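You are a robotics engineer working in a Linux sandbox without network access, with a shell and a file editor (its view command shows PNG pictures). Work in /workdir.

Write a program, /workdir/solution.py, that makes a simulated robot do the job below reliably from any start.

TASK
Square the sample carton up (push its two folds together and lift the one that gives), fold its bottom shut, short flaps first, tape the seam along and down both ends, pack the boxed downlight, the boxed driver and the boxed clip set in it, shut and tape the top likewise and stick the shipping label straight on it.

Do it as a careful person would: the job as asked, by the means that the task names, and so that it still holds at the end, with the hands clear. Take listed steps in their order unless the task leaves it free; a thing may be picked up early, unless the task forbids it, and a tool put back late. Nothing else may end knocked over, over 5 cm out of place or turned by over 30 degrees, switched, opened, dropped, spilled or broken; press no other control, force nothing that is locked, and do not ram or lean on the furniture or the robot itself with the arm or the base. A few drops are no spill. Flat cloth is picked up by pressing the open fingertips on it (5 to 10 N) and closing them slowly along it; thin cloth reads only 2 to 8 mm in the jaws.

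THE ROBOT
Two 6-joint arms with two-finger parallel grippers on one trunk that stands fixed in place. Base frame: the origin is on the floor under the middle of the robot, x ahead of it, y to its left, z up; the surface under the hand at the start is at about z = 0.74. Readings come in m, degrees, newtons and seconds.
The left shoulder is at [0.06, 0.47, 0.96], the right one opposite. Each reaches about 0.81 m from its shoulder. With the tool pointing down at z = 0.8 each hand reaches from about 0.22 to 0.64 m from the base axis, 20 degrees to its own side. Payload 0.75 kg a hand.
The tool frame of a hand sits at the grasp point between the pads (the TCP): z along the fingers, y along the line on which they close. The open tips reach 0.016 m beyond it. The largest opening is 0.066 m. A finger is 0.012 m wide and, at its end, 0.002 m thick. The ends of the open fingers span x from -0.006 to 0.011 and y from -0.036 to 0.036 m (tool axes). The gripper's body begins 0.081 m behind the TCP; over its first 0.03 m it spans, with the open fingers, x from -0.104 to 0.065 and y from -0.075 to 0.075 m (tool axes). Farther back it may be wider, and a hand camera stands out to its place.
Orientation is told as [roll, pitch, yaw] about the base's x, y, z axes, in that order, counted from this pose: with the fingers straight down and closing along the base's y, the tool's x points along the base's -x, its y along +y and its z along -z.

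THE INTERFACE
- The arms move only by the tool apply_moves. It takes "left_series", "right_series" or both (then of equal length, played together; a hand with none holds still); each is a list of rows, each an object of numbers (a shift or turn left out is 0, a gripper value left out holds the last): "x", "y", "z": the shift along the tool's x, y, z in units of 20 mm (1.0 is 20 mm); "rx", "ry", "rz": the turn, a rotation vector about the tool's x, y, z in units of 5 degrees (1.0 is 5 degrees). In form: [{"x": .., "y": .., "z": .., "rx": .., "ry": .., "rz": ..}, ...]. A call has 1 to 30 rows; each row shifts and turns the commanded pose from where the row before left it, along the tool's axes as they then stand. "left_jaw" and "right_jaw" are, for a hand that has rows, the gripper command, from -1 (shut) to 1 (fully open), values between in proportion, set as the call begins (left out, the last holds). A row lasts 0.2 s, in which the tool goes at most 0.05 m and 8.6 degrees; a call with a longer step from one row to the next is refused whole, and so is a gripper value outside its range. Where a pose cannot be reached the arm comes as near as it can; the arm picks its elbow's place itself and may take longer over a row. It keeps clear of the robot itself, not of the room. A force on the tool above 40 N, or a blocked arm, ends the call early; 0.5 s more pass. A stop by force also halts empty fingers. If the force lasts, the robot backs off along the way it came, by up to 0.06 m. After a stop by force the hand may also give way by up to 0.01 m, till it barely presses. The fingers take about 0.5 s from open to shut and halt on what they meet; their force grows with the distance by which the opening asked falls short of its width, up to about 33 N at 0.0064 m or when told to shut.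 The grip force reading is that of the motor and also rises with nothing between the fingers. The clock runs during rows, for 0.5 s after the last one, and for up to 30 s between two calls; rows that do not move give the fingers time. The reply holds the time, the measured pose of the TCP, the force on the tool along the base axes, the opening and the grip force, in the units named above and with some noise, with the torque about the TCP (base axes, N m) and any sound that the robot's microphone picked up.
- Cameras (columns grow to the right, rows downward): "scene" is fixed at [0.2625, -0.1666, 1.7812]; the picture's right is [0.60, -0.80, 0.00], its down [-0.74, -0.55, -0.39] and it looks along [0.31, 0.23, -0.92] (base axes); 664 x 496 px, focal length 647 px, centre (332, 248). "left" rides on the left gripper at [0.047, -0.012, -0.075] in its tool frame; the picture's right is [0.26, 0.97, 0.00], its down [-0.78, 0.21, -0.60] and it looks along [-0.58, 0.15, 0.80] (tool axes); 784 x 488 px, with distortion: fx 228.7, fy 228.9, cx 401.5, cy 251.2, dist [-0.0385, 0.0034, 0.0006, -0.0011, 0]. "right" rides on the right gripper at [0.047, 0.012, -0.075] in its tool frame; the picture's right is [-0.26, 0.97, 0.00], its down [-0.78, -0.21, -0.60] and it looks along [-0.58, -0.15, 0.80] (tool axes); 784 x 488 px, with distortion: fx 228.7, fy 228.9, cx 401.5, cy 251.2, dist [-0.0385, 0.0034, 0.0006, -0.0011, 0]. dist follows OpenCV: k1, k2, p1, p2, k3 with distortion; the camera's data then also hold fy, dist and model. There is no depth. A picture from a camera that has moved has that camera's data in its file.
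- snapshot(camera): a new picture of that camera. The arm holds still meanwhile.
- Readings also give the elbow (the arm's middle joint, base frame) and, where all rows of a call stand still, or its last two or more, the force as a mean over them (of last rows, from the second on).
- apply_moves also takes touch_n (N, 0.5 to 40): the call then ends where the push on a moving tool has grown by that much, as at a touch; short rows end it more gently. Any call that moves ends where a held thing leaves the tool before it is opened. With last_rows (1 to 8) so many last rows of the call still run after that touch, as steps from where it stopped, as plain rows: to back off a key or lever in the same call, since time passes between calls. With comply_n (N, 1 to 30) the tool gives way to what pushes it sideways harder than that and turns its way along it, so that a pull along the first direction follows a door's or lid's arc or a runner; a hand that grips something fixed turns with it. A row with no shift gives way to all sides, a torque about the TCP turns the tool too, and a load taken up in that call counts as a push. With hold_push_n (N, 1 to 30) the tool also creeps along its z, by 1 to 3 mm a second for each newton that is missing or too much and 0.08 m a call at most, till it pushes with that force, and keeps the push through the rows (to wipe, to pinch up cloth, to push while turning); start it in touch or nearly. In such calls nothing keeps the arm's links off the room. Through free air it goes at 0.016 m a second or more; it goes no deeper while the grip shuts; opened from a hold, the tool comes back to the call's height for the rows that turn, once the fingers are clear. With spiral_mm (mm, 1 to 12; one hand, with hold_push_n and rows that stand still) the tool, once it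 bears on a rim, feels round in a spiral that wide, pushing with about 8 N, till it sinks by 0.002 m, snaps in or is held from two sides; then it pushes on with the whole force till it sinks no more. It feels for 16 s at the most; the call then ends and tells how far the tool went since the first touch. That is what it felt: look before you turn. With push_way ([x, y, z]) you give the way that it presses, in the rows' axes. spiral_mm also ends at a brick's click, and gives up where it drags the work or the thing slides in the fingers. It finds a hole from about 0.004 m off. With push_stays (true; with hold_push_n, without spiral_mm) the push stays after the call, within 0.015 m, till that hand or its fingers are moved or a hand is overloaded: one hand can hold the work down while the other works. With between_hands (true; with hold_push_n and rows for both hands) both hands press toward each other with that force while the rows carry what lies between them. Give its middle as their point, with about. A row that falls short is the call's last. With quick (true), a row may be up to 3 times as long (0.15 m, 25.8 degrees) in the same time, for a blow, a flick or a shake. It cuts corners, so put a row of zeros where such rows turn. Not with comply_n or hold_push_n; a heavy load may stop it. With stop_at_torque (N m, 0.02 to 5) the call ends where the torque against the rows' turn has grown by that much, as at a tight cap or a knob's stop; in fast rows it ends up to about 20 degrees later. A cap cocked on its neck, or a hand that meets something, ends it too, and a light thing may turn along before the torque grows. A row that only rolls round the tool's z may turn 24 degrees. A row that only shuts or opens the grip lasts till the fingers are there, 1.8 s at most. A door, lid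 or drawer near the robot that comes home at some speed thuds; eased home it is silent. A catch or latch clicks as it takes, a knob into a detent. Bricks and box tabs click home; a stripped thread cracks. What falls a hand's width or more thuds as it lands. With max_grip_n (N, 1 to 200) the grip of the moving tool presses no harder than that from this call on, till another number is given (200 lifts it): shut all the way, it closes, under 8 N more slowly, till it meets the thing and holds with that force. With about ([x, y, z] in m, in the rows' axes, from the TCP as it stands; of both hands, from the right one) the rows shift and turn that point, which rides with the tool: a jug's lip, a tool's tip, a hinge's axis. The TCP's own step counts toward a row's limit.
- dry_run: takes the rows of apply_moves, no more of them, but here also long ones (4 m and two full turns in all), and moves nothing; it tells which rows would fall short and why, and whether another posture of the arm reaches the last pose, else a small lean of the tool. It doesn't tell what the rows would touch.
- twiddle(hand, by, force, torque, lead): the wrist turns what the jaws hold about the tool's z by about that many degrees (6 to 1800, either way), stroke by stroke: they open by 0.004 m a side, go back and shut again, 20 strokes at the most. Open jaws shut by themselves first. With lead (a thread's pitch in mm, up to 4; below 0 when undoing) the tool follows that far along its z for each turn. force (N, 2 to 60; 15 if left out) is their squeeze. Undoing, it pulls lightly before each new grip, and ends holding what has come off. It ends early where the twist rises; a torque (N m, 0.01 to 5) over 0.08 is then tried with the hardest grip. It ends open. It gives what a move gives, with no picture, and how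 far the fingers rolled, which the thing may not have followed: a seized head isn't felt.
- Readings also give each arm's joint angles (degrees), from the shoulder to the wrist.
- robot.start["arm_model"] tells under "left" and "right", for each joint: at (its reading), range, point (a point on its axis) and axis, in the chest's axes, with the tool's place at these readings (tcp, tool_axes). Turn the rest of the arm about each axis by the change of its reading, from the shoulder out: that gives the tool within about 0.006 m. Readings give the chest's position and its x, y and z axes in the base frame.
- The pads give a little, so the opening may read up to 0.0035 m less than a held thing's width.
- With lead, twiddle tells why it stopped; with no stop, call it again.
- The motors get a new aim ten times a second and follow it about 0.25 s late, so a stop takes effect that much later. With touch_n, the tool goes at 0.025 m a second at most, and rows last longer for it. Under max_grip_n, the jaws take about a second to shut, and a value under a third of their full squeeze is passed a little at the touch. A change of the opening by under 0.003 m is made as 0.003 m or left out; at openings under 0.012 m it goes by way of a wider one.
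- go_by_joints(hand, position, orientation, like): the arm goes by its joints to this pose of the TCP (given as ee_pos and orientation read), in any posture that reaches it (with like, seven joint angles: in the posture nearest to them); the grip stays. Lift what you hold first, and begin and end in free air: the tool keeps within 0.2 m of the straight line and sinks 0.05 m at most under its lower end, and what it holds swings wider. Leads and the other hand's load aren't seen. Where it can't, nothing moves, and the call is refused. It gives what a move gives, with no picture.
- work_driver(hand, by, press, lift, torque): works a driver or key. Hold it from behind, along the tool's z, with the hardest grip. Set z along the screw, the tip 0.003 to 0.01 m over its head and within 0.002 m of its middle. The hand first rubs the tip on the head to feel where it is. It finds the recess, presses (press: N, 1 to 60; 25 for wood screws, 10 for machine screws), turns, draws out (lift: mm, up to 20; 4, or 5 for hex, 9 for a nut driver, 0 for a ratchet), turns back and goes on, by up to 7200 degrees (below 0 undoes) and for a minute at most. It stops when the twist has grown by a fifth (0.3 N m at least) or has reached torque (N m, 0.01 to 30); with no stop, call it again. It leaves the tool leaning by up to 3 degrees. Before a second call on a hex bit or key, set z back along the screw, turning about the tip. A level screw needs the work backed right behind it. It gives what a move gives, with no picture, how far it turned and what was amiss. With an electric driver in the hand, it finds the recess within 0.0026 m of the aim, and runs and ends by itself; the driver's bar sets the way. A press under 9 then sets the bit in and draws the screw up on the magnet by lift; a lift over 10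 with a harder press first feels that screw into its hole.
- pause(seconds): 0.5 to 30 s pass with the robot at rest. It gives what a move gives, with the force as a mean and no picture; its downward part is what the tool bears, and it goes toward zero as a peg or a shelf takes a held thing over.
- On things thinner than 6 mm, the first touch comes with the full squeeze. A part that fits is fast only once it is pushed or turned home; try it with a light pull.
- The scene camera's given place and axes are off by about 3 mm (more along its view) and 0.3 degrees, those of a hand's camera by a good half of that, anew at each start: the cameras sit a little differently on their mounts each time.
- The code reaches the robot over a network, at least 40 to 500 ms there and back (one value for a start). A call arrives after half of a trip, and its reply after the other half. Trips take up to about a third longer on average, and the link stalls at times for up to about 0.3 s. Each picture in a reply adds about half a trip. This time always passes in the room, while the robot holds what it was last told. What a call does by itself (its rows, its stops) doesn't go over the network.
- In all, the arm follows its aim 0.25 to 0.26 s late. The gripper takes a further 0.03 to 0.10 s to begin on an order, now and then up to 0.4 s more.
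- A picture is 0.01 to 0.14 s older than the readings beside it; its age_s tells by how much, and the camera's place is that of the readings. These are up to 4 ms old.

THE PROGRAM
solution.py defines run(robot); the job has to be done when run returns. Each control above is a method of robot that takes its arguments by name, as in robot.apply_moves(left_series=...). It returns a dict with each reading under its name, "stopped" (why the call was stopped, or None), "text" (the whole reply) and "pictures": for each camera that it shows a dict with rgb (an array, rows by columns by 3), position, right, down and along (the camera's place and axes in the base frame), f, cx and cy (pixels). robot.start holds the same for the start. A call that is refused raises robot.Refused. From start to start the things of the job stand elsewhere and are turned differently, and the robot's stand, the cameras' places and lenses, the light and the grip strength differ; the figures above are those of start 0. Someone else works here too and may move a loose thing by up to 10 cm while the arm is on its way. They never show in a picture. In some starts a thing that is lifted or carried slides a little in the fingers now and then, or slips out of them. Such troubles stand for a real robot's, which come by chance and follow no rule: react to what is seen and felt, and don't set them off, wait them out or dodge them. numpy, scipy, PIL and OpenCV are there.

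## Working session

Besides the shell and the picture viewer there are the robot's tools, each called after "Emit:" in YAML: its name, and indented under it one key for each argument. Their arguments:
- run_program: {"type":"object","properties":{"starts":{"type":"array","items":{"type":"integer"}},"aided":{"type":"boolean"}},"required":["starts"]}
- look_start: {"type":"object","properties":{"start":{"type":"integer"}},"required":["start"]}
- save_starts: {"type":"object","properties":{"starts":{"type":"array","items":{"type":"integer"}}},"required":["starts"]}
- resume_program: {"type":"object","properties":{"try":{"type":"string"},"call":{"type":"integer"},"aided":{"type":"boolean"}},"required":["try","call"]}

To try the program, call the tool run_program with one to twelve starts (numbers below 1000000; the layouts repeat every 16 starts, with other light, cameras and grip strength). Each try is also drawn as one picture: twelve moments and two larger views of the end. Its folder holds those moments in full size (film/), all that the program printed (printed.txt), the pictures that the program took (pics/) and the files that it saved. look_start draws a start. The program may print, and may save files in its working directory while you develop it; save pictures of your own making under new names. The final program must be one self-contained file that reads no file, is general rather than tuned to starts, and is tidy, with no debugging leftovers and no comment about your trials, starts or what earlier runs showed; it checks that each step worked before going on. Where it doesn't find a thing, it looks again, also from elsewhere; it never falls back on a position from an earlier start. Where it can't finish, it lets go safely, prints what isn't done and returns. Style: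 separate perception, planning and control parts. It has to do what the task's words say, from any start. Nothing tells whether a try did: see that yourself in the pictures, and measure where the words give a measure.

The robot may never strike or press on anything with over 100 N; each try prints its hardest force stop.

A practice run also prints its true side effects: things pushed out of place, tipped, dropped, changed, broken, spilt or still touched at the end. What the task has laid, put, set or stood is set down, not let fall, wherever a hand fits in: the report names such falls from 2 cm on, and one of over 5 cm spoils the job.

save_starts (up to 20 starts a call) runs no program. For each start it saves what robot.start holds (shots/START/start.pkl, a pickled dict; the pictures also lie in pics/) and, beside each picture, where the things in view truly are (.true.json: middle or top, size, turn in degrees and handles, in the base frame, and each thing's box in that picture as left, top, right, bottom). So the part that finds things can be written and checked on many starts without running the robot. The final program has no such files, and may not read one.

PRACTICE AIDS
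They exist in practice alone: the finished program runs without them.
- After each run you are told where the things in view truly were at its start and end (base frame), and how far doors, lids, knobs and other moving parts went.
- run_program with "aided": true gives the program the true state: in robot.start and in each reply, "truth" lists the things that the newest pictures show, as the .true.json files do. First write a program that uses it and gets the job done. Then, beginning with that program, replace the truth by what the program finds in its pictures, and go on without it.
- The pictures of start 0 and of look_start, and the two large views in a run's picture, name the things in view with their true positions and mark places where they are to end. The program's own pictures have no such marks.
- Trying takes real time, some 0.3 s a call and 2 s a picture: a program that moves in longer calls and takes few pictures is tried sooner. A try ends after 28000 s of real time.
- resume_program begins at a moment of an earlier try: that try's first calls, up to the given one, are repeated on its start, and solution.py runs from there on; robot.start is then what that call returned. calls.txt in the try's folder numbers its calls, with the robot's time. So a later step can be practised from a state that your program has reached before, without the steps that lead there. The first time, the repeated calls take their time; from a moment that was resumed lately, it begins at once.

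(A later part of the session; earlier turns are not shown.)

```bash
cd /workdir; cat dev/src/50_control.py dev/src/60_job.py
```

```text
# ======================================================================================
# Control
# ======================================================================================

class Arm:
    """One arm: where it truly is, where it is meant to be, and the command that gets it there.

    The joints are springs with friction. A command therefore lies beyond the aim by what they give
    under the arm's weight, the load and the force to exert, plus a trim learnt in free air.
    """
    STIFFNESS = np.array([43.0, 265.0, 227.0, 10.4, 37.1, 10.4])
    STICTION = np.array([0.16, 0.36, 0.2, 0.04, 0.0, 0.1])
    SAG = np.array([0.0, 0.6, 0.7, 0.0, 0.0, 0.0])

    def __init__(self, hand, calibration, reply):
        self.hand, self.calibration = hand, calibration
        self.tool, self.weight, self.weight_centre = FINGERTIP, 0.0, ZERO
        self.trim, self.heading = np.zeros(6), np.zeros(6)
        self.note(reply)
        self.give_up_aim()

    def note(self, reply):
        """Takes in the readings. The pose is read more finely than the joints, and so refines them."""
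        axes = Rotation.from_euler("xyz", reply[self.hand + "_orientation"], degrees=True).as_matrix() @ DOWN
        self.reading = Frame(reply[self.hand + "_ee_pos"], axes)
        joints = np.delete(reply[self.hand + "_joint angles"], 2)
        posture = Posture(self.hand, joints)
        miss = posture.tcp.offset_to(self.reading)
        scale = np.array([1e4] * 3 + [math.degrees(20)] * 3)
        slope = posture.jacobian(posture.tcp.origin) * scale[:, None] * math.radians(1)
        miss = np.r_[miss[:3], np.radians(miss[3:])] * scale
        self.joints = joints + np.linalg.solve(slope.T @ slope + np.eye(6) / 0.05 ** 2, slope.T @ miss)
        self.opening = reply[self.hand + "_opening"]
        self.force = np.array(reply[self.hand + "_wrist_force"])

    def give_up_aim(self):
        self.command, self.planned, self.push, self.twist = self.reading, self.joints, ZERO, ZERO

    @property
    def tcp(self):
        return self.calibration.true_tcp(self.hand, self.joints)

    @property
    def pose(self):
        return self.tcp @ self.tool

    @property
    def aim(self):
        return (self.calibration.true_tcp(self.hand, self.planned) @ self.tool).pushing(self.push, self.twist)

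    def course(self, frames, start=None, margin=1.0):
        """The joint readings at which the tool stands in each of some closely spaced frames."""
        offsets, foot, _ = self.calibration.of_arm(self.hand)
        tcps = [(frame @ self.tool.inverse()).shifted(-foot) for frame in frames]
        start = self.planned if start is None else start
        return [joints - offsets for joints in trace(self.hand, start + offsets, tcps, margin)]

    def can_follow(self, frames, margin=4.0):
        try:
            self.course(densify([[self.aim] + list(frames)], 0.03)[0], margin=margin)
        except OutOfReach:
            return False
        return True

    def posture_for(self, frames):
        """The joint readings at the first frame from which the arm follows the rest with most to spare."""
        offsets, foot, _ = self.calibration.of_arm(self.hand)
        dense, options = densify([list(frames)], 0.03)[0], []
        for joints in joint_solutions(self.hand, (frames[0] @ self.tool.inverse()).shifted(-foot)):
            try:
                course = self.course(frames[:1] + dense, joints - offsets)
            except OutOfReach as trouble:
                DEV.log("   posture", joints.round(), trouble)  #dev
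                continue
            options.append((min(map(joint_margin, course)), course[0]))
        if not options:
            raise OutOfReach(f"no posture of the {self.hand} arm suits the path from {np.round(frames[0].origin, 2)}")
        return max(options, key=lambda option: option[0])[1]

    def springs(self, joints, push, twist):
        """By how much the joints give under the load and while the tool exerts a force and a torque."""
        posture = Posture(self.hand, joints + self.calibration.of_arm(self.hand)[0])
        torque = posture.jacobian((posture.tcp @ self.tool).origin).T @ np.r_[push, twist]
        torque += self.weight * posture.jacobian(posture.tcp.at(self.weight_centre))[2]
        return np.degrees(torque / self.STIFFNESS) - self.SAG

    def lead(self, joints, push=ZERO, twist=ZERO):
        """Makes these joints the aim, and gives the joints to command for it."""
        step = joints - self.planned
        self.heading = np.where(np.abs(step) > 0.02, np.sign(step), self.heading)
        self.planned, self.push, self.twist = joints, push, twist
        led = joints + self.springs(joints, push, twist) + self.STICTION * self.heading + self.trim
        self.led = np.clip(led, *JOINT_RANGES.T)  #dev
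        return np.clip(led, *JOINT_RANGES.T)

    def correct(self):
        """Trims away what the arm now misses its aim by. For free air only."""
        miss = self.planned - self.joints
        self.trim = np.clip(self.trim + 0.9 * miss, -2.0, 2.0)
        self.heading = np.where(np.abs(miss) > 0.03, np.sign(miss), self.heading)

    def row(self, command):
        change = Frame().offset_to(self.command.inverse() @ command)
        self.command = command
        return dict(zip(("x", "y", "z", "rx", "ry", "rz"), map(float, change / ([0.02] * 3 + [5.0] * 3))))


class Rig:
    """Both arms and the cameras. All moves are given as true frames of the hands' tools."""
    ROW_TIME, MOST_ROWS = 0.2, 30

    def __init__(self, robot):
        self.robot, self.calibration = robot, Calibration()
        self.arms = {hand: Arm(hand, self.calibration, robot.start) for hand in HANDS}
        self.left, self.right = self.arms.values()
        self.heard, self.at_rest = [], True

    def call(self, name, **arguments):
        try:
            reply = getattr(self.robot, name)(**arguments)
        except self.robot.Refused as refusal:
            raise OutOfReach(str(refusal)) from refusal
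        for arm in self.arms.values():
            arm.note(reply)
        self.at_rest = name == "pause"
        if reply.get("heard"):
            self.heard.append(str(reply["heard"]))
        return reply

    def look(self, camera):
        if not self.at_rest:
            self.wait(0.9)
        picture = self.robot.snapshot(camera=camera)["pictures"][camera]
        view = View(camera, picture, {hand: (arm.joints, arm.opening) for hand, arm in self.arms.items()})
        DEV.saw(self, view)  #dev
        return self.calibration.correct(view)

    def wait(self, seconds):
        while seconds > 0:
            self.call("pause", seconds=min(seconds, 30))
            seconds -= 30

    def move(self, speed=0.15, settle=False, jaws=None, **paths):
        """Takes each named hand's tool through its frames, the hands in step. Jaws are given as openings."""
        arms = [self.arms[hand] for hand in paths]
        dense = densify([[arm.aim] + list(paths[arm.hand]) for arm in arms], speed * self.ROW_TIME)
        courses = [arm.course(frames) for arm, frames in zip(arms, dense)]
        commands = [[arm.command] + [Posture(arm.hand, arm.lead(joints, frame.push, frame.twist)).tcp
                                     for joints, frame in zip(course, frames)]
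                    for arm, course, frames in zip(arms, courses, dense)]
        commands = [rest + rest[-1:] * (3 if settle else 1) for rest in densify(commands, 0.048, 8.2)]
        for first in range(0, len(commands[0]), self.MOST_ROWS):
            series = {arm.hand + "_series": [arm.row(command) for command in rest[first:first + self.MOST_ROWS]]
                      for arm, rest in zip(arms, commands)}
            series.update({hand + "_jaw": 2 * opening / WIDEST - 1 for hand, opening in (jaws or {}).items()})
            self.check(self.call("apply_moves", **series), arms)
        DEV.moved(self, arms, settle)  #dev
        if settle:
            self.settle(*paths)

    def check(self, reply, arms):
        if reply["stopped"]:
            for arm in arms:
                arm.give_up_aim()
            raise Trouble(f"a move was stopped: {reply['stopped']}")

    def settle(self, *hands):
        """Brings hands that stand in free air onto their aims."""
        for _ in range(3):
            misses = {hand: self.arms[hand].pose.offset_to(self.arms[hand].aim) for hand in hands}
            off = [self.arms[hand] for hand, miss in misses.items() if norm(miss[:3]) > 0.001 or norm(miss[3:]) > 1]
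            if not off:
                break
            for arm in off:
                arm.correct()
            self.move(**{arm.hand: [arm.aim] * 3 for arm in off})

    def swing(self, hand, joints):
        """Takes an arm to these joint readings by its joints, which may bend the wrist the other way."""
        arm = self.arms[hand]
        arm.trim = np.zeros(6)
        led = arm.lead(np.array(joints, float))
        command = Posture(hand, led).tcp
        orientation = Rotation.from_matrix(command.axes @ DOWN).as_euler("xyz", degrees=True)
        try:
            reply = self.call("go_by_joints", hand=hand, position=command.origin.tolist(),
                              orientation=orientation.tolist(), like=np.insert(led, 2, 0.0).tolist())
        except OutOfReach:
            arm.planned = arm.joints
            raise
        arm.command = command
        self.check(reply, [arm])

    def grip(self, hand, opening, most=None):
        """Sets the jaws and waits for them; gives the opening that they come to."""
        arguments = {hand + "_series": [{}] * (4 if most is None else 7), hand + "_jaw": 2 * opening / WIDEST - 1}
        if most is not None:
            arguments["max_grip_n"] = most
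        self.call("apply_moves", **arguments)
        return self.arms[hand].opening


# ======================================================================================
# The job
# ======================================================================================

def columns(pairs):
    """Pairs of frames as the paths of the two hands."""
    return dict(zip(HANDS, map(list, zip(*pairs))))


def placed(frame, pairs):
    return columns([(frame @ left, frame @ right) for left, right in pairs])


class Job:
    """The steps of the job, and what is known of the things."""

    def __init__(self, robot):
        self.rig = Rig(robot)
        self.left, self.right = self.rig.left, self.rig.right
        self.carton = self.scene = self.work = None

    def steps(self):
        return [self.learn_arms, self.make_room, self.square_up, self.stand_up]

    # ---- getting about

    def park(self, *hands):
        """Takes the hands up and out to their own sides."""
        for hand in hands:
            arm = self.rig.arms[hand]
            home = self.rig.calibration.true_tcp(hand, PARKED) @ arm.tool
            raised = arm.aim.pushing().shifted(Z * max(0.0, 1.06 - arm.aim.origin[2]))
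            aside = raised.shifted((home.origin - raised.origin) * [0.5, 0.7, 0])
            paths = ([raised, home], [home]) if arm.planned[4] > 0 else ([raised, aside], [aside], [raised])
            for path in paths:
                if arm.can_follow(path):
                    self.rig.move(**{hand: path}, speed=0.24)
                    break
            self.rig.swing(hand, PARKED)

    def approach(self, hand, path, opening=None):
        """Takes a hand to the first frame of a path, high in free air, in a posture that suits all of it."""
        arm, jaws = self.rig.arms[hand], None if opening is None else {hand: opening}
        top = max(arm.aim.origin[2], path[0].origin[2])
        way = [frame.pushing().shifted(Z * (top - frame.origin[2])) for frame in (arm.aim, path[0])]
        if not arm.can_follow(way + path):
            self.park(hand)
            way = [path[0]]
            if not arm.can_follow(path):
                self.rig.swing(hand, arm.posture_for(path))
        self.rig.move(**{hand: way + path[:1]}, speed=0.24, jaws=jaws)

    # ---- looking

    def see_flat_carton(self):
        place = find_flat_carton([self.rig.look("scene")], self.carton.frame.origin)
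        if place is None:
            raise Trouble("the flat carton is not to be seen")
        self.carton = flat_carton(*place)
        DEV.carton(self, "flat")  #dev
        return place

    def see_carton(self, make, numbers, spread, cameras=("scene",)):
        """Looks for the carton near where it should be, and takes what is seen as its state."""
        views = [self.rig.look(camera) for camera in cameras]
        fit = fit_carton(views, make, numbers, spread, make(*numbers).frame.origin[2], self.scene.obstacles())
        self.carton = make(*fit.numbers)
        DEV.carton(self, "seen %d/%d doubt %s" % (fit.matched, fit.expected, fit.doubt[:4] * [1000, 1000, 1, 1]))  #dev

    def see_lying_carton(self, corner):
        ground = self.carton.ground
        self.see_carton(lying_carton, [*ground.origin[:2], ground.yaw + 90, corner], [12])

    def see_upright_carton(self, expected, cameras=("scene",), flaps=8.0):
        def make(x, y, yaw, corner, *upper):
            return upright_carton(x, y, yaw, corner, upper, expected.lower[0] > 45)

        numbers = [*expected.frame.origin[:2], expected.frame.yaw % 360, expected.corner, *expected.upper]
        self.see_carton(make, numbers, [3] + [flaps] * 4, cameras)

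    def see_box(self, name, cameras=("scene", "left")):
        known = self.scene.boxes[name]
        box = find_box([self.rig.look(camera) for camera in cameras], name, known.frame.origin, known.floor)
        if box is None:
            raise Trouble(f"the {name} is not to be seen")
        box.frame = box.frame.turned(turn(Z, 180 * (box.frame.axes[:, 0] @ known.frame.axes[:, 0] < 0)))
        self.scene.boxes[name] = box
        DEV.things("est %s %.0f" % ((box.frame.origin * 1000).round(), box.frame.yaw), name)  #dev
        return box

    # ---- the steps

    def learn_arms(self):
        """Finds out where the hands truly are from many views of the flat carton, and finds the things."""
        rig = self.rig
        for hand in HANDS:
            rig.swing(hand, PARKED)
        views = [rig.look("scene")]
        place = find_flat_carton(views)
        for hand in HANDS:
            for pose in calibration_tour(hand, np.r_[place[:2], TABLE]):
                if rig.arms[hand].can_follow([pose]):
                    rig.move(**{hand: [pose]}, speed=0.24, jaws={hand: WIDEST})
                    views.append(rig.look(hand))
            self.park(hand)
        place, shares = calibrate(rig.calibration, views, place)
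        DEV.log("cal", place * [1000, 1000, 1], "%.2f" % min(shares), *[rig.calibration.of_arm(h)[0] for h in HANDS])  #dev
        self.carton = flat_carton(*place)
        DEV.carton(self, "flat")  #dev
        self.scene = Scene(*find_table(views), find_label(views), find_gun(views),
                           {name: find_box(views, name) for name in BOX_SIZES})
        DEV.log("table", self.scene.front, self.scene.left, self.scene.back)  #dev

    def make_room(self):
        """Sets the boxes aside and slides the flat carton to where both arms can open it."""
        self.work = choose_work_place(self.scene)
        start, goal = np.r_[self.carton.frame.origin[:2], self.carton.frame.yaw], choose_flat_place(self.scene, self.work)
        zone = work_zone(self.work, [start, (start + goal) / 2, goal])
        for name in sorted(BOX_SIZES, key=lambda n: norm(self.scene.boxes[n].frame.origin - shoulder("left"))):
            box = self.scene.boxes[name]
            if zone.distance(box.solids().skin()).min() < 0 or not self.is_handy(name):
                self.set_aside(name, zone)
        self.park("left")
        start = self.see_flat_carton()
        if norm((start - goal) / [0.012, 0.015, 5]) > 1:
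            self.slide_flat_carton(start, goal)

    def is_handy(self, name):
        box = self.scene.boxes[name]
        grips = [box_grip(box.size, back, 0) for back in (False, True)]
        return any(can_work_at("left", box.frame @ grip, self.scene.obstacles(but=name)) for grip in grips)

    def set_aside(self, name, zone):
        scene = self.scene
        obstacles = scene.obstacles(but=name) + self.carton.solids()
        plan = plan_transfer("left", scene.boxes[name], storage_places(scene, name, zone), obstacles)
        if plan is None:
            x, y, _ = self.carton.ground.at([-0.02, 0.0, 0.0])
            relays = [lying_box(scene.boxes[name].size, x, y, scene.boxes[name].frame.yaw + turned, TABLE + 0.011)
                      for turned in (0, 30, -30)]
            plan = plan_transfer("right", scene.boxes[name], relays, scene.obstacles(but=name))
            if plan is None:
                raise Trouble(f"the {name} is out of reach")
            self.park("left")
            self.transfer("right", name, *plan)
            self.park("right")
            plan = plan_transfer("left", scene.boxes[name], storage_places(scene, name, zone), scene.obstacles(but=name))
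        self.transfer("left", name, *plan)

    def transfer(self, hand, name, grip, spot):
        """Carries a box to a spot and sets it down."""
        self.pick_box(hand, name, grip)
        tips = spot.frame @ aligned(grip)
        self.rig.move(**{hand: [hover_over(tips), tips.shifted(0.012 * Z)]}, settle=True)
        self.rig.move(**{hand: [tips.shifted(0.001 * Z)]}, speed=0.04)
        self.rig.grip(hand, WIDEST)
        self.scene.boxes[name] = spot
        self.rig.move(**{hand: [hover_over(tips)]})
        self.see_box(name, ("scene", hand))

    def pick_box(self, hand, name, grip):
        rig = self.rig
        tips = self.scene.boxes[name].frame @ grip
        self.approach(hand, [hover_over(tips), tips], WIDEST)
        box = self.see_box(name, ("scene", hand))
        tips = box.frame @ grip
        rig.move(**{hand: [hover_over(tips), tips.shifted(-0.035 * tips.axes[:, 2])]}, settle=True)
        rig.move(**{hand: [tips]}, speed=0.06)
        DEV.hands(self, "at " + name)  #dev
        rig.grip(hand, 0.0)
        rig.move(**{hand: [hover_over(box.frame @ aligned(grip))]})
        DEV.hands(self, "has " + name)  #dev
        if abs(rig.arms[hand].opening - box.size[1]) > 0.006:
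            raise Trouble(f"the {name} is not in the hand")

    def slide_flat_carton(self, start, goal):
        """Presses on the flat carton near its folds and slides it."""
        def pressing(place, up, force):
            frame = standing(*place[:2], TABLE + 2 * BOARD + up, place[2] - 90)
            return [Frame(frame.at([-0.03, SIDE[hand] * 0.17, 0]), frame.axes @ DOWN, -force * Z) for hand in HANDS]

        course = [pressing(place, 0, 8) for place in [start] + plan_slide(self.scene, start, goal)]
        above = [pressing(start, 0.12, 0), pressing(start, 0.015, 0)]
        for hand, path in columns(above + course).items():
            self.approach(hand, path, 0.0)
        self.rig.move(**columns(above[1:]), settle=True)
        self.rig.move(**columns([pressing(start, 0, 0), course[0]]), speed=0.03)
        DEV.hands(self, "press")  #dev
        self.rig.move(**columns(course[1:]), speed=0.04)
        DEV.hands(self, "slid")  #dev
        self.rig.move(**columns([pressing(goal, 0.005, 0), pressing(goal, 0.12, 0)]), speed=0.06)
        self.park(*HANDS)
        self.carton = flat_carton(*goal)
        self.see_flat_carton()

    def square_up(self):
        """Opens the flat carton, and bends it past square for a while so that it springs back to square."""
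        rig, ground = self.rig, self.carton.ground
        near, squeeze, arc = plan_opening()
        for hand, path in placed(ground, near + squeeze + arc).items():
            self.approach(hand, path, 0.0)
        rig.move(**placed(ground, near[1:]), settle=True)
        rig.move(**placed(ground, squeeze[:4]), speed=0.02)
        DEV.peek(self, "squeezed")  #dev
        rig.move(**placed(ground, squeeze[4:]), speed=0.02)
        DEV.peek(self, "popped")  #dev
        rig.move(**placed(ground, arc), speed=0.03)
        DEV.peek(self, "arc")  #dev
        ground = ground.shifted(ground.axes[:, 1] * (ground.local(self.left.pose.origin)[1] - arc[-1][0].origin[1]))
        goal = standing(self.work[0], -0.07, TABLE, 0)
        square = [(at_fold(LENGTH / 2 + 0.005, 0.008, -43, (-3, 0)), over_fold(90, 0, (3, 0)))]
        rig.move(**placed(ground, square), speed=0.03)
        rig.move(**placed(goal, square), speed=0.04)
        DEV.peek(self, "shifted")  #dev
        goal = goal.shifted(goal.axes[:, 1] * (goal.local(self.left.pose.origin)[1] - square[0][0].origin[1]))
        rig.move(right=[goal @ over_fold(92, -25, (2.5, -3)), goal @ over_fold(92, -25, (2.5, -11))], speed=0.02)
        rig.move(left=[goal @ at_fold(0.2, 0.03, -43), goal @ at_fold(0.3, 0.28, -30)])
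        DEV.peek(self, "free")  #dev
        there, back = plan_overbend()
        rig.move(right=[goal @ frame for frame in there], speed=0.03)
        DEV.peek(self, "over")  #dev
        rig.wait(45)
        rig.move(right=[goal @ frame for frame in back], speed=0.04)
        self.park(*HANDS)
        self.carton = lying_carton(*goal.origin[:2], goal.yaw + 90, 90)
        self.see_lying_carton(90)

    def tumble(self, plan):
        rig, paths = self.rig, {hand: plan.paths(hand) for hand in HANDS}
        for hand, opening in zip(HANDS, (WIDEST, 0.0)):
            self.approach(hand, sum(paths[hand], []), opening)
        for stage, speed in enumerate((0.15, 0.02, 0.06, 0.06)):
            rig.move(**{hand: paths[hand][stage] for hand in HANDS}, speed=speed, settle=stage == 0)
            DEV.peek(self, "tumble %d" % stage)  #dev
        self.park(*HANDS)

    def stand_up(self):
        """Stands the carton on its top flaps."""
        self.tumble(plan_standing_up(self.carton, self.work))
        self.see_upright_carton(upright_carton(*self.work, 90))


def run(robot):
    job = Job(robot)
    for step in job.steps():
        step()
```

```bash
cd /workdir; cat dev/harness.py dev/dry.py dev/dry_more.py dev/off.py; cat solution.py; cat dev/build.py
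```

```text
"""Development harness: logs, truth, and job state at step boundaries (for resume_program)."""
import sys,os,pickle,glob,time,traceback,builtins
sys.path.insert(0,'/workdir/dev')
import numpy as np, prog, cmodel
from prog import *
np.set_printoptions(suppress=True,linewidth=220,precision=1)
class Robot:
    def __init__(s,robot,dev): s._r,s._d=robot,dev; s.start=robot.start; s.Refused=robot.Refused
    def __getattr__(s,n):
        f=getattr(s._r,n); d=s._d
        def call(**k):
            d.calls+=1
            try: r=f(**k)
            except s.Refused as e: d.log('REFUSED',n,str(e)[:300]); raise
            d.last=r
            if 'time_s' in r: d.time=r['time_s']
            if r.get('truth') and r.get('pictures'): d.merge(r['truth'])
            if r.get('heard'): d.log('HEARD',r['heard'])
            if r.get('stopped'): d.log('STOPPED',r['stopped'][:300])
            odd=[l for l in r['text'].split('\n') if not any(w in l.split(':')[0] for w in ('time_s','ee_pos','orientation','force','torque','opening','joint','elbow','chest','heard','stopped'))]
            if odd and n!='snapshot': d.log('TEXT',n,' | '.join(odd)[:400])
            return r
        return call
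class Dev:
    def __init__(s): s.calls=0; s.time=0; s.ang={}; s.known={}; s.cp=None; s.views=[]; s.moves=[]; s.gauge=np.zeros(3)
    def log(s,*a):
        with open('log.txt','a') as f: builtins.print('%d/%.0f'%(s.calls,s.time),*a,file=f)
    def merge(s,truth):
        s.known.update({t['name']:t for t in truth}); s.cp=cmodel.cpose(truth,s.ang) or s.cp
    def saw(s,rig,view):
        s.views.append(dict(call=s.calls,camera=view.camera,truth=s.last.get('truth'),ang=dict(s.ang),cp=s.cp,arms={h:(a.joints,a.opening) for h,a in rig.arms.items()}))
        view.call=s.calls
        if view.camera in HANDS: a=rig.arms[view.camera]; s.moves.append((a.hand,a.led,a.joints,a.heading,a.planned,norm(a.push)+norm(a.twist)+a.weight,-s.calls))
    def moved(s,rig,arms,settle):
        for a in arms: s.moves.append((a.hand,a.led,a.joints,a.heading,a.planned,norm(a.push)+norm(a.twist)+a.weight,s.calls))
    def true_carton(s):
        """middle, axes (length, width, toward top)"""
        o,R,_=s.cp; th=s.ang.get('th',2); return o+R@np.array([0,-0.085*cos(th),0.00175+0.085*sin(th)]),np.column_stack([R[:,1],R[:,2],R[:,0]])
    def carton(s,job,tag):
        c=getattr(job,'carton',None); t=''
        if c is not None: t='est %s yaw %.1f th %.0f up %s'%((c.frame.origin*1000).round().astype(int),c.frame.yaw%180,c.corner,c.upper.round().astype(int))
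        if s.cp:
            m,A=s.true_carton(); t+=' | true %s yaw %.1f top %s %s'%((m*1000).round().astype(int),bearing(A[:,0])%180,(A[:,2]*100).round().astype(int),' '.join('%s=%.0f'%kv for kv in sorted(s.ang.items()) if abs(kv[1])>1.5))
        s.log('C',tag,t)
    def peek(s,job,tag,*keys,cam='scene',hands=True):
        """an extra picture, only to log the truth"""
        job.rig.look(cam); s.carton(job,tag) if not keys else s.things(tag,*keys)
        if hands: s.hands(job)
    def hands(s,job,tag=''):
        s.log('   ',tag,*['%s %s miss %s F %s op %.0f q %s |'%(h[0],(a.pose.origin*1000).round().astype(int),(a.aim.offset_to(a.pose)*[1e3,1e3,1e3,1,1,1]).round().astype(int),a.force.round().astype(int),a.opening*1000,a.joints.round().astype(int)) for h,a in job.rig.arms.items() if norm(a.planned-PARKED)>5])
    def things(s,tag,*keys):
        s.log('T',tag,*['%s %s yaw %s tilt %s'%(n,(np.array(t.get('centre',t.get('top')))*1000).round().astype(int),t.get('yaw'),t.get('tilt')) for n,t in s.known.items() if any(k in n for k in keys)])
    def key(s,r): return np.r_[r['time_s'],r['left_ee_pos'],r['right_ee_pos']]
    def mark(s,job,index,name):
        job.rig.call('pause',seconds=0.5); robot=job.rig.robot; job.rig.robot=None
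        pickle.dump((job,index,{k:v for k,v in s.__dict__.items() if k not in('last','views','moves')}),open('/workdir/dev/state/%s.pkl'%'_'.join('%.4f'%v for v in s.key(s.last)),'wb'))
        job.rig.robot=robot; s.log('=== MARK before',name)
    def resume(s,start):
        best=None
        for f in sorted(glob.glob('/workdir/dev/state/*.pkl'),key=os.path.getmtime):
            d=np.abs(np.array([float(v) for v in os.path.basename(f)[:-4].split('_')])-s.key(start)); e=d[0]/1.0+d[1:].max()/0.002
            if d[0]<5 and (best is None or e<=best[0]+0.02): best=(e,f)
        job,index,d=pickle.load(open(best[1],'rb')); s.__dict__.update(d); s.log('RESUMED %.2f'%best[0]); return job,index
def run(robot,until=None,extra=None,skip=False):
    dev=prog.DEV=Dev(); t0=time.time(); wrapped=Robot(robot,dev)
    if robot.start.get('truth'): dev.merge(robot.start['truth'])
    if robot.start['time_s']>0: job,index=dev.resume(robot.start); job.rig.robot=wrapped
    else: job,index=Job(wrapped),0
    first=index
    try:
        while not skip and index<len(job.steps()):
            step=job.steps()[index]
            if step.__name__==until: break
            step(); index+=1
            dev.mark(job,index,job.steps()[index].__name__ if index<len(job.steps()) else 'end')
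        if extra: extra(job,dev,lambda name:dev.mark(job,index,name))
    except Exception: dev.log('EXC',''.join(traceback.format_exc().splitlines(True)[-9:]))
    job.rig.robot=None
    pickle.dump(dict(job=job,views=dev.views,moves=dev.moves),open('dev.pkl','wb'))
    dev.log('END real %.0f s'%(time.time()-t0))
"""Runs the job with a perfect robot and expected states: checks reach, joint limits and clearance on the 16 layouts."""
import sys; sys.path.insert(0,'/workdir/dev')
from prog import *
import prog,json,glob,pickle,cmodel,traceback,time
np.set_printoptions(suppress=True,linewidth=220,precision=0)
class Quiet:
    def __getattr__(s,n): return lambda *a,**k:None
    def log(s,*a): s.__dict__.setdefault('lines',[]).append(' '.join(map(str,a)))
def layout(k):
    T={t['name']:t for f in glob.glob(f'/workdir/shots/{k}/pics/*.true.json') for t in json.load(open(f))['things']}
    import re
    for f in glob.glob(f'/workdir/runs/*_start{k}/dev.pkl'):
        if not all(n in T for n in ('red tape gun','shipping label','boxed downlight','boxed driver','boxed clip set')):
            for m in pickle.load(open(f,'rb'))['views'][:19]:
                for t in m['truth'] or []: T.setdefault(t['name'],t)
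    o,R,_=cmodel.cpose([t for t in T.values()],{}); flat=np.r_[(o-R[:,1]*0.085)[:2],bearing(R[:,1])]
    g=T['red tape gun']; l=T['shipping label']
    front={0:.28,12:.28,6:.23,15:.23}.get(k,.18); back={0:.77,1:.66,2:.67,3:.67,4:.63,5:.65,6:.70,7:.63,8:.67,9:.67,10:.67,11:.62,12:.75,13:.65,14:.67,15:.72}[k]
    return flat,Scene(front,.5,back,standing(*l['centre'],l['yaw']+90),lying_gun(*g['centre'][:2],g['yaw']),{n:lying_box(BOX_SIZES[n],*T['boxed '+n]['centre'][:2],T['boxed '+n]['yaw']) for n in BOX_SIZES})
SHUT=hand_solids(0.0).skin(0.015)
class DryRig(Rig):
    def __init__(s):
        s.calibration=Calibration(); s.heard=[]; s.at_rest=True; s.time=0; r={}
        for h in HANDS:
            t=Posture(h,PARKED).tcp; r.update({h+'_ee_pos':t.origin,h+'_orientation':Rotation.from_matrix(t.axes@DOWN).as_euler('xyz',degrees=True),h+'_joint angles':np.insert(PARKED,2,0),h+'_opening':WIDEST,h+'_wrist_force':ZERO})
        s.arms={h:Arm(h,s.calibration,r) for h in HANDS}; s.left,s.right=s.arms.values(); s.worst={}; s.holding={}
    def call(s,name,**k):
        for a in s.arms.values():
            a.joints=a.planned
            if a.hand+'_jaw' in k: a.opening=(k[a.hand+'_jaw']+1)/2*WIDEST
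        s.time+=k.get('seconds',0.5)+0.2*len(k.get('left_series',k.get('right_series',[])))
        return {'stopped':None}
    def grip(s,hand,opening,most=None):
        a=s.arms[hand]; a.opening=opening; s.holding.pop(hand,None)
        if opening<0.01:
            tip=(a.tcp@FINGERTIP).origin[None]; sc=s.job.scene
            for n,b in sc.boxes.items():
                if b.solids().distance(tip)[0]<0.003: a.opening=b.size[1]; s.holding[hand]=n
            if GUN_HANDLE.placed(sc.gun).distance(tip)[0]<0.012: a.opening=0.019; s.holding[hand]='gun'
            if hand not in s.holding and a.opening==0: a.opening=0.002
        return a.opening
    def look(s,c): return None
    def note(s,key,value,limit):
        if value<limit and value<s.worst.get(key,(9,))[0]: s.worst[key]=(value,[f.name+':%d'%f.lineno for f in traceback.extract_stack() if f.filename.endswith('prog.py') and f.name not in('move','settle')][-1])
    def move(s,speed=0.15,settle=False,jaws=None,**paths):
        arms=[s.arms[h] for h in paths]; dense=densify([[a.aim]+list(paths[a.hand]) for a in arms],0.02); sc=s.job.scene
        C={a.hand:a.course(f) for a,f in zip(arms,dense)}
        for i in range(len(dense[0])):
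            q={h:C[h][i] if h in C else s.arms[h].planned for h in HANDS}; op={h:(jaws or {}).get(h,s.arms[h].opening) for h in HANDS}
            sk={h:Posture(h,q[h]).tcp.at(OPEN_HAND if op[h]>0.03 else SHUT) for h in HANDS}
            for h in C:
                s.note(h[0]+' joint',joint_margin(q[h])/1000,0.004); s.note(h[0]+' sing',abs(q[h][4])/1000,0.006)
                body=sk[h][(OPEN_HAND if op[h]>0.03 else SHUT)[:,2]<-0.025]; s.note(h[0]+' table',body[:,2].min()-TABLE,0.008)
                s.note(h[0]+' fixt',sc.fixtures().distance(body).min(),0.012)
                tip=(Posture(h,q[h]).tcp@FINGERTIP).origin[None]
                for n,S in [('gun',GUN_BULK.placed(sc.gun))]+[(n,b.solids()) for n,b in sc.boxes.items()]:
                    if s.holding.get(h)!=n and n not in s.holding.values() and not (op[h]>0.03 and S.distance(tip)[0]<0.05): s.note(h[0]+' '+n,S.distance(sk[h]).min(),0.006)
                if s.watch_carton: s.note(h[0]+' carton',s.job.carton.solids().distance(body).min(),0.004)
            if norm(sk['left'][0]-sk['right'][0])<0.45: s.note('hands',arm_solids('left',q['left'],op['left']).distance(sk['right']).min(),0.015)
        Rig.move(s,speed,False,jaws,**paths)
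class DryJob(Job):
    def __init__(s,k):
        s.rig=DryRig(); s.rig.job=s; s.rig.watch_carton=False; s.left,s.right=s.rig.left,s.rig.right; s.flat,s.scene=layout(k); s.carton=flat_carton(*s.flat); s.extra_init()
    def extra_init(s): pass
    def learn_arms(s): pass
    def see_flat_carton(s): return np.r_[s.carton.frame.origin[:2],s.carton.frame.yaw]
    def see_carton(s,make,numbers,*a,**k): s.carton=make(*numbers)
    def see_box(s,name,*a,**k): return s.scene.boxes[name]
    def transfer(s,hand,name,grip,spot): s.notes.append('%s:%s'%(hand[0],name[:3])); Job.transfer(s,hand,name,grip,spot)
    def approach(s,*a,**k):
        s.rig.watch_carton=True; Job.approach(s,*a,**k); s.rig.watch_carton=False
exec(open('/workdir/dev/dry_more.py').read())
if __name__=='__main__':
    only=sys.argv[2].split(',') if len(sys.argv)>2 else None
    for k in (range(16) if len(sys.argv)<2 or sys.argv[1]=='all' else map(int,sys.argv[1].split(','))):
        prog.DEV=Quiet(); job=DryJob(k); job.notes=[]; out=''; t0=time.time()
        for step in job.steps():
            job.rig.worst={}; prog.DEV.lines=[]
            try: step()
            except Trouble as e: out+='\n    FAIL %s: %s %s %s'%(step.__name__,e,[f.name+':%d'%f.lineno for f in traceback.extract_tb(e.__traceback__)][1:4],prog.DEV.lines[-2:]); break
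            finally:
                if job.rig.worst and (only is None or step.__name__ in only): out+='\n    '+step.__name__+': '+', '.join('%s %.0f (%s)'%(n,v*1000,w) for n,(v,w) in job.rig.worst.items())
        print(k,'work',job.work*1000,' '.join(job.notes),'%.0fs/%.0fs'%(job.rig.time,time.time()-t0),out)
"""offline helpers: load the views of a run"""
import sys; sys.path.insert(0,'/workdir/dev')
from prog import *
import prog,pickle,glob,json,time,cmodel,os
from PIL import Image
np.set_printoptions(suppress=True,linewidth=220,precision=1)
def rundir(r): return sorted(glob.glob('/workdir/runs/%s*'%r))[-1] if not r.startswith('/') else r
class Run:
    def __init__(s,r):
        s.dir=rundir(r); d=pickle.load(open(s.dir+'/dev.pkl','rb')); s.job,s.meta,s.moves=d['job'],d['views'],d['moves']; s.cal=s.job.rig.calibration
        s.files=[f for f in sorted(glob.glob(s.dir+'/pics/*.png')) if not os.path.basename(f).startswith('000')][-len(s.meta):]
    def view(s,i,correct=True):
        m=s.meta[i]; f=s.files[i]; pic=json.load(open(f[:-4]+'.json')); pic['rgb']=np.array(Image.open(f)); assert m['camera'] in f
        v=View(m['camera'],pic,m['arms']); v.meta=m; v.call=m['call']; v.age=pic.get('age_s')
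        s.cal.correct(v)
        return v
    def at(s,call): return s.view([m['call'] for m in s.meta].index(call))
    def truth(s,upto=None):
        out={}
        for m in s.meta[:upto]: out.update({t['name']:t for t in m['truth'] or []})
        return out
def draw(view,*solids,scale=1,im=None):
    im=cv2.resize(view.rgb.astype('u1'),None,fx=scale,fy=scale,interpolation=cv2.INTER_CUBIC) if im is None else im
    for S,c in zip(solids,[(0,0,255),(0,255,0),(255,0,255),(0,255,255),(255,255,0),(255,0,0)]*3):
        which,local,_=S.outline(view.frame.origin,3/view.focal[0],1.5/view.focal[0]); P=S.points(which,local)
        if len(P):
            for u in view.project(P[view.sees(P)]): cv2.circle(im,(int((u[0]+.5)*scale),int((u[1]+.5)*scale)),1 if scale>1 else 0,c,-1)
    return im
def crop(view,im,point,w,h,scale=1):
    u=(view.project(point)[0]*scale).astype(int); im=np.pad(im,((h,h),(w,w),(0,0))); u=np.clip(u,0,np.array(im.shape[1::-1])-2*np.array([w,h]))+[w,h]
    return im[u[1]-h//2:u[1]+h//2,u[0]-w//2:u[0]+w//2]
def sheet(ims,cols,name='m'):
    h=max(i.shape[0] for i in ims); w=max(i.shape[1] for i in ims); ims=[np.pad(i,((0,h-i.shape[0]),(0,w-i.shape[1]),(0,0))) for i in ims]
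    ims+=[ims[0]*0]*(-len(ims)%cols)
    Image.fromarray(np.vstack([np.hstack(ims[i:i+cols]) for i in range(0,len(ims),cols)])).save('/workdir/pics/%s.png'%name)
import sys; sys.path.insert(0,'/workdir/dev')
import harness
def run(robot): harness.run(robot)
"""src/*.py -> dev/prog.py (with #dev lines) and dev/final.py (without)"""
import glob,re
src=''.join(open(f).read() for f in sorted(glob.glob('/workdir/dev/src/*.py')))
open('/workdir/dev/prog.py','w').write(src)
open('/workdir/dev/final.py','w').write(''.join(l for l in src.splitlines(True) if '#dev' not in l))
```

```bash
cd /workdir; for f in 026 033 044 045; do echo "#### $f"; cat dev/exp/$f.py; done
```

```text
#### 026
import sys; sys.path.insert(0,'/workdir/dev')
from rig0 import *
def run(robot):
    g=Rig(robot); D=DOWN_AXES
    tip=np.array([0,0,0.015]); face=np.array([0,0.0064,0.003])
    o,ex,ey=g.carton0(); F=np.column_stack([ex,ey,Z])
    def P(y,z,t,x=0,tip=tip,Q=D): R=F@turn(X,t)@Q; return (o+ex*x+ey*y+Z*z-R@tip,R)
    tz=lambda h,tip=tip:((g.pose(h)[0]+g.pose(h)[1]@tip-o)@F)
    def rep(n): g.T(n); print('     ',(1000*tz('left')).round(),(1000*tz('right',face)).round(),g.r['left_wrist_force'],g.r['right_wrist_force'],'base',(1000*(g.carton0()[0]-o)@F).round())
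    tl,tr=-29,8
    g.path(jaw={'left':-1,'right':-1},left=[P(0.132,0.15,tl),P(0.132,0.025,tl)],right=[P(-0.31,0.15,tr),P(-0.312,0.025,tr)])
    g.touch('left',-Z); zl=tz('left')[2]
    g.touch('right',-Z); zr=tz('right')[2]
    g.path(step=0.004,left=[P(0.132,zl+0.006,tl),P(0.116,zl+0.003,tl),P(0.114,zl-0.002,tl)],right=[P(-0.312,zr+0.008,tr)]*3)
    g.path(step=0.004,left=[P(0.112,zl-0.002,tl,-0.005)]*2,right=[P(-0.305,zr+0.005,tr),P(-0.284,zr+0.005,tr)])
    g.path(step=0.004,left=[P(0.108,zl-0.002,tl,-0.008),P(0.098,zl-0.002,tl,-0.012)],right=[P(-0.28,0.04,tr),P(-0.264,0.04,tr)]); rep('b')
    def C(a,h,d,t): return P(-0.12-0.17*cosd(a)-0.0035*sind(a)-0.002-h*math.tan(math.radians(20-t))+d, 0.0035+0.17*sind(a)+0.0035-h,t)
    g.path(step=0.006,left=[P(0.105,zl-0.002,tl,-0.008),P(0.112,zl-0.002,tl,-0.005)],right=[C(20,0.002,0.028,8),C(30,0.003,0.02,6)])
    g.path(step=0.006,left=[P(0.116,zl-0.002,-34,-0.003),P(0.118,zl-0.002,-38),P(0.118,zl-0.002,-42),P(0.118,zl-0.002,-45),P(0.118,zl-0.002,-45)],right=[C(40,0.006,0.016,4),C(50,0.009,0.014,2),C(60,0.011,0.012,0),C(70,0.013,0.012,0),C(80,0.014,0.012,0)]); rep('d')
    g.mark('held')
    o,ex,ey=g.carton0(); F=np.column_stack([ex,ey,Z])
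    def K(a,t,dz=0,s=0): return P(s-0.12-0.17*cosd(a)-0.0035*sind(a),0.0035+0.17*sind(a)+0.002+dz,t,tip=face)
    print('cmd face',(g.cmd['right'][0]+g.cmd['right'][1]@face-o)@F)
    s=-0.09
    g.path(step=0.008,left=[P(0.122,0.008,-45),P(0.118+s,0.008,-45)],right=[K(86,0,0.001),K(90,0,0.001,s)]); rep('shift')
    g.path(step=0.004,deg=4,right=[K(92,-25,-0.001,s)]); rep('roll')
    g.path(step=0.002,right=[K(92,-25,-0.005,s)]); rep('press')
    g.path(step=0.02,left=[P(0.2+s,0.03,-45),P(0.30+s,0.28,-30)]); rep('free'); g.mark('one')
    if g.ang['th']<70: return
    o,ex,ey=g.carton0(); F=np.column_stack([ex,ey,Z])
    for a,t,dz in ((105,-25,-0.004),(120,-25,-0.003),(135,-20,-0.002),(150,-10,0.0),(165,0,0.003)):
        g.path(step=0.006,right=[K(a-7,t,dz),K(a,t,dz)]); rep('a%d'%a)
    g.r=robot.pause(seconds=30); rep('hold'); g.mark('over')
    for a,t,dz in ((150,-10,0.0),(135,-20,0),(120,-20,0),(105,-20,0),(90,-20,0)):
        g.path(step=0.008,right=[K(a+7,t,dz),K(a,t,dz)]); rep('b%d'%a)
    g.path(step=0.01,right=[K(80,-10,0.01),K(60,0,0.08)]); rep('rel'); g.mark('square')
#### 033
import sys; sys.path.insert(0,'/workdir/dev')
from rig0 import *
@safe
def run(robot):
    g=Rig(robot); D=DOWN_AXES; tip=np.array([0,0,0.015])
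    g.T('a'); m=g.mid(); o,ex,ey=g.carton0(); F=np.column_stack([ex,ey,Z])
    tz=lambda h:((g.pose(h)[0]+g.pose(h)[1]@tip-m)@F)
    def rep(n):
        g.T(n); print('     ',(1000*tz('left')).round(),(1000*tz('right')).round(),g.r['left_wrist_force'],g.r['right_wrist_force'],g.q('left').round(),g.q('right').round())
        if abs(g.ang['th']-90)>25: raise SystemExit
    def Lp(c,F,y,a=0,z=0,w=0.02): R=F@turn(Y,a-90)@turn(X,-90)@turn(Z,-90)@D; return (c+F@[0,y,z]+F@turn(Y,a)@Z*w-R@tip,R)
    def Rp(c,F,y,a=0,z=0,w=0.02): R=F@turn(Y,30+a/2)@turn(X,90)@turn(Z,90)@D; return (c+F@[0,-y,z]+F@turn(Y,a)@Z*w-R@tip,R)
    m=m+F@[0,0.008,0]; s=0.09; r=0.108
    g.path(step=0.01,left=[Lp(m,F,0.135,z=0.003)],right=[Rp(m,F,0.14,z=-0.005)])
    g.path(step=0.005,left=[Lp(m,F,s,z=0.003)],right=[Rp(m,F,r,z=-0.005)]); rep('sq')
    g.path(step=0.008,left=[Lp(m,F,s,z=0.11)],right=[Rp(m,F,r,z=0.10)]); rep('up')
    m2=np.array([0.42,0.0,0.74+0.137]); F2=np.eye(3); s=r=0.098
    g.path(step=0.01,deg=3,left=[Lp(m2,F2,s,z=0.06)],right=[Rp(m2,F2,r,z=0.055)])
    m=m2;F=F2; rep('mv')
    A=range(10,91,10)
    g.path(deg=5,left=[Lp(m,F,s,a,0.06) for a in A],right=[Rp(m,F,r,a,0.055) for a in A]); rep('rot')
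    g.path(step=0.004,left=[Lp(m,F,s,90,0.0)],right=[Rp(m,F,r,90,-0.002)]); rep('down')
    g.path(step=0.006,left=[Lp(m,F,0.18,90,0.0)],right=[Rp(m,F,0.18,90,-0.002)]); rep('rel')
    g.path(jaw={'left':-1},left=[Lp(m,F,0.23,90,0.2)],right=[Rp(m,F,0.23,90,0.2)])
    g.joints('left',np.array([0.36,0.30,1.1]),D,like=ik('left',np.array([0.36,0.30,1.1]),D)[0]); g.joints('right',np.array([0.36,-0.28,1.1]),D); rep('end'); g.mark('stand')
#### 044
import sys; sys.path.insert(0,'/workdir/dev')
from rig0 import *
@safe
def run(robot):
    g=Rig(robot); D=DOWN_AXES; tip=np.array([0,0,0.015])
    g.joints('left',np.array([0.36,0.25,1.1]),D,like=[40,0,90,0,90,40]); g.joints('right',np.array([0.36,-0.25,1.1]),D,like=[40,0,90,0,90,40])
    g.T('a'); m,F=upframe(g)
    tz=lambda h:((g.pose(h)[0]+g.pose(h)[1]@tip-m)@F)
    def rep(n):
        g.T(n); print('     ',(1000*tz('left')).round(),(1000*tz('right')).round(),g.r['left_wrist_force'],g.r['right_wrist_force'])
    def S(s,f,r=0.05,gap=0.004):
        t=55-55*min(max(f,0),130)/130; R=F@turn(X,-20)@turn(Y,s*t)@turn(Z,-90)@D
        return (m+F@[s*(0.12-r*sind(f)+gap*cosd(f)),-0.035,0.047+r*cosd(f)+gap*sind(f)]-R@tip,R)
    def both(fs,step=0.01,**k): g.path(step=step,jaw={'left':-1,'right':-1},left=[S(1,f,**k) for f in fs],right=[S(-1,f,**k) for f in fs])
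    both([0],0.03,gap=0.04)
    both(range(0,131,10)); rep('f130')
    both([140]); rep('f140'); both([150]); rep('f150'); both([160]); rep('f160'); g.mark('f160')
    g.r=robot.pause(seconds=30); g.r=robot.pause(seconds=30); rep('hold')
    both(range(150,69,-10)); both([70],0.02,gap=0.08); rep('rel'); g.mark('rel')
#### 045
import sys; sys.path.insert(0,'/workdir/dev')
from rig0 import *
@safe
def run(robot):
    g=Rig(robot); D=DOWN_AXES; tip=np.array([0,0,0.015])
    g.T('a'); m,F=upframe(g)
    tz=lambda h:((g.pose(h)[0]+g.pose(h)[1]@tip-m)@F)
    def rep(n):
        g.T(n); print('     ',(1000*tz('left')).round(),(1000*tz('right')).round(),g.r['left_wrist_force'],g.r['right_wrist_force'])
    g.go('left',np.array([0.33,0.25,1.1]),D)
    def Pn(m,F,z): return (m+F@[-0.03,0.0868,z],F@turn(Y,-20)@D)
    g.path(jaw={'right':0.2},right=[Pn(m,F,0.18),Pn(m,F,0.112)]); g.grip('right',-1,4); rep('pinch')
    m2=np.array([0.39,-0.04,m[2]]); a0=math.degrees(math.atan2(F[1,0],F[0,0]))
    g.path(step=0.01,deg=3,right=[Pn(m+(m2-m)*s,turn(Z,a0+(145-a0)*s),0.114) for s in np.linspace(0,1,7)])
    g.grip('right',0.2,4); g.go('right',g.cmd['right'][0]+Z*0.07); rep('yawed'); g.mark('yawed')
    m,F=upframe(g)
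    RL=F@turn(Y,35)@turn(Z,180)@D; RR=lean(250,35,0)
    def Lg(s,f,r=0.06,gap=0.004,up=0):
        R=RL if s<0 else RR
        return (m+F@[-s*0.005,s*(0.085-r*sind(f)+gap*cosd(f)),0.0505+r*cosd(f)+gap*sind(f)+up]-R@tip,R)
    def both(fs,step=0.008,**k): g.path(step=step,jaw={'left':-1,'right':-1},left=[Lg(-1,f,**k) for f in fs],right=[Lg(1,f,**k) for f in fs])
    both([0],0.03,gap=0.03,r=0.12); both([0],0.02,gap=0.025)
    both(range(0,41,10)); rep('l40'); both(range(50,91,10)); rep('l90'); both([90],up=-0.004); rep('flat'); g.mark('flat')
    m,F=upframe(g); z=g.cmd['left'][0][2]
    p=m+F@[0.06,-0.025,0.05]-RL@tip; g.go('left',p,step=0.008); rep('slid')
    g.go('left',p+F@[0,0.025,0],step=0.008,jaw=1); rep('open')
    g.go('right',g.cmd['right'][0]+np.array([0,-0.05,0.08])); rep('held'); g.mark('held')
```

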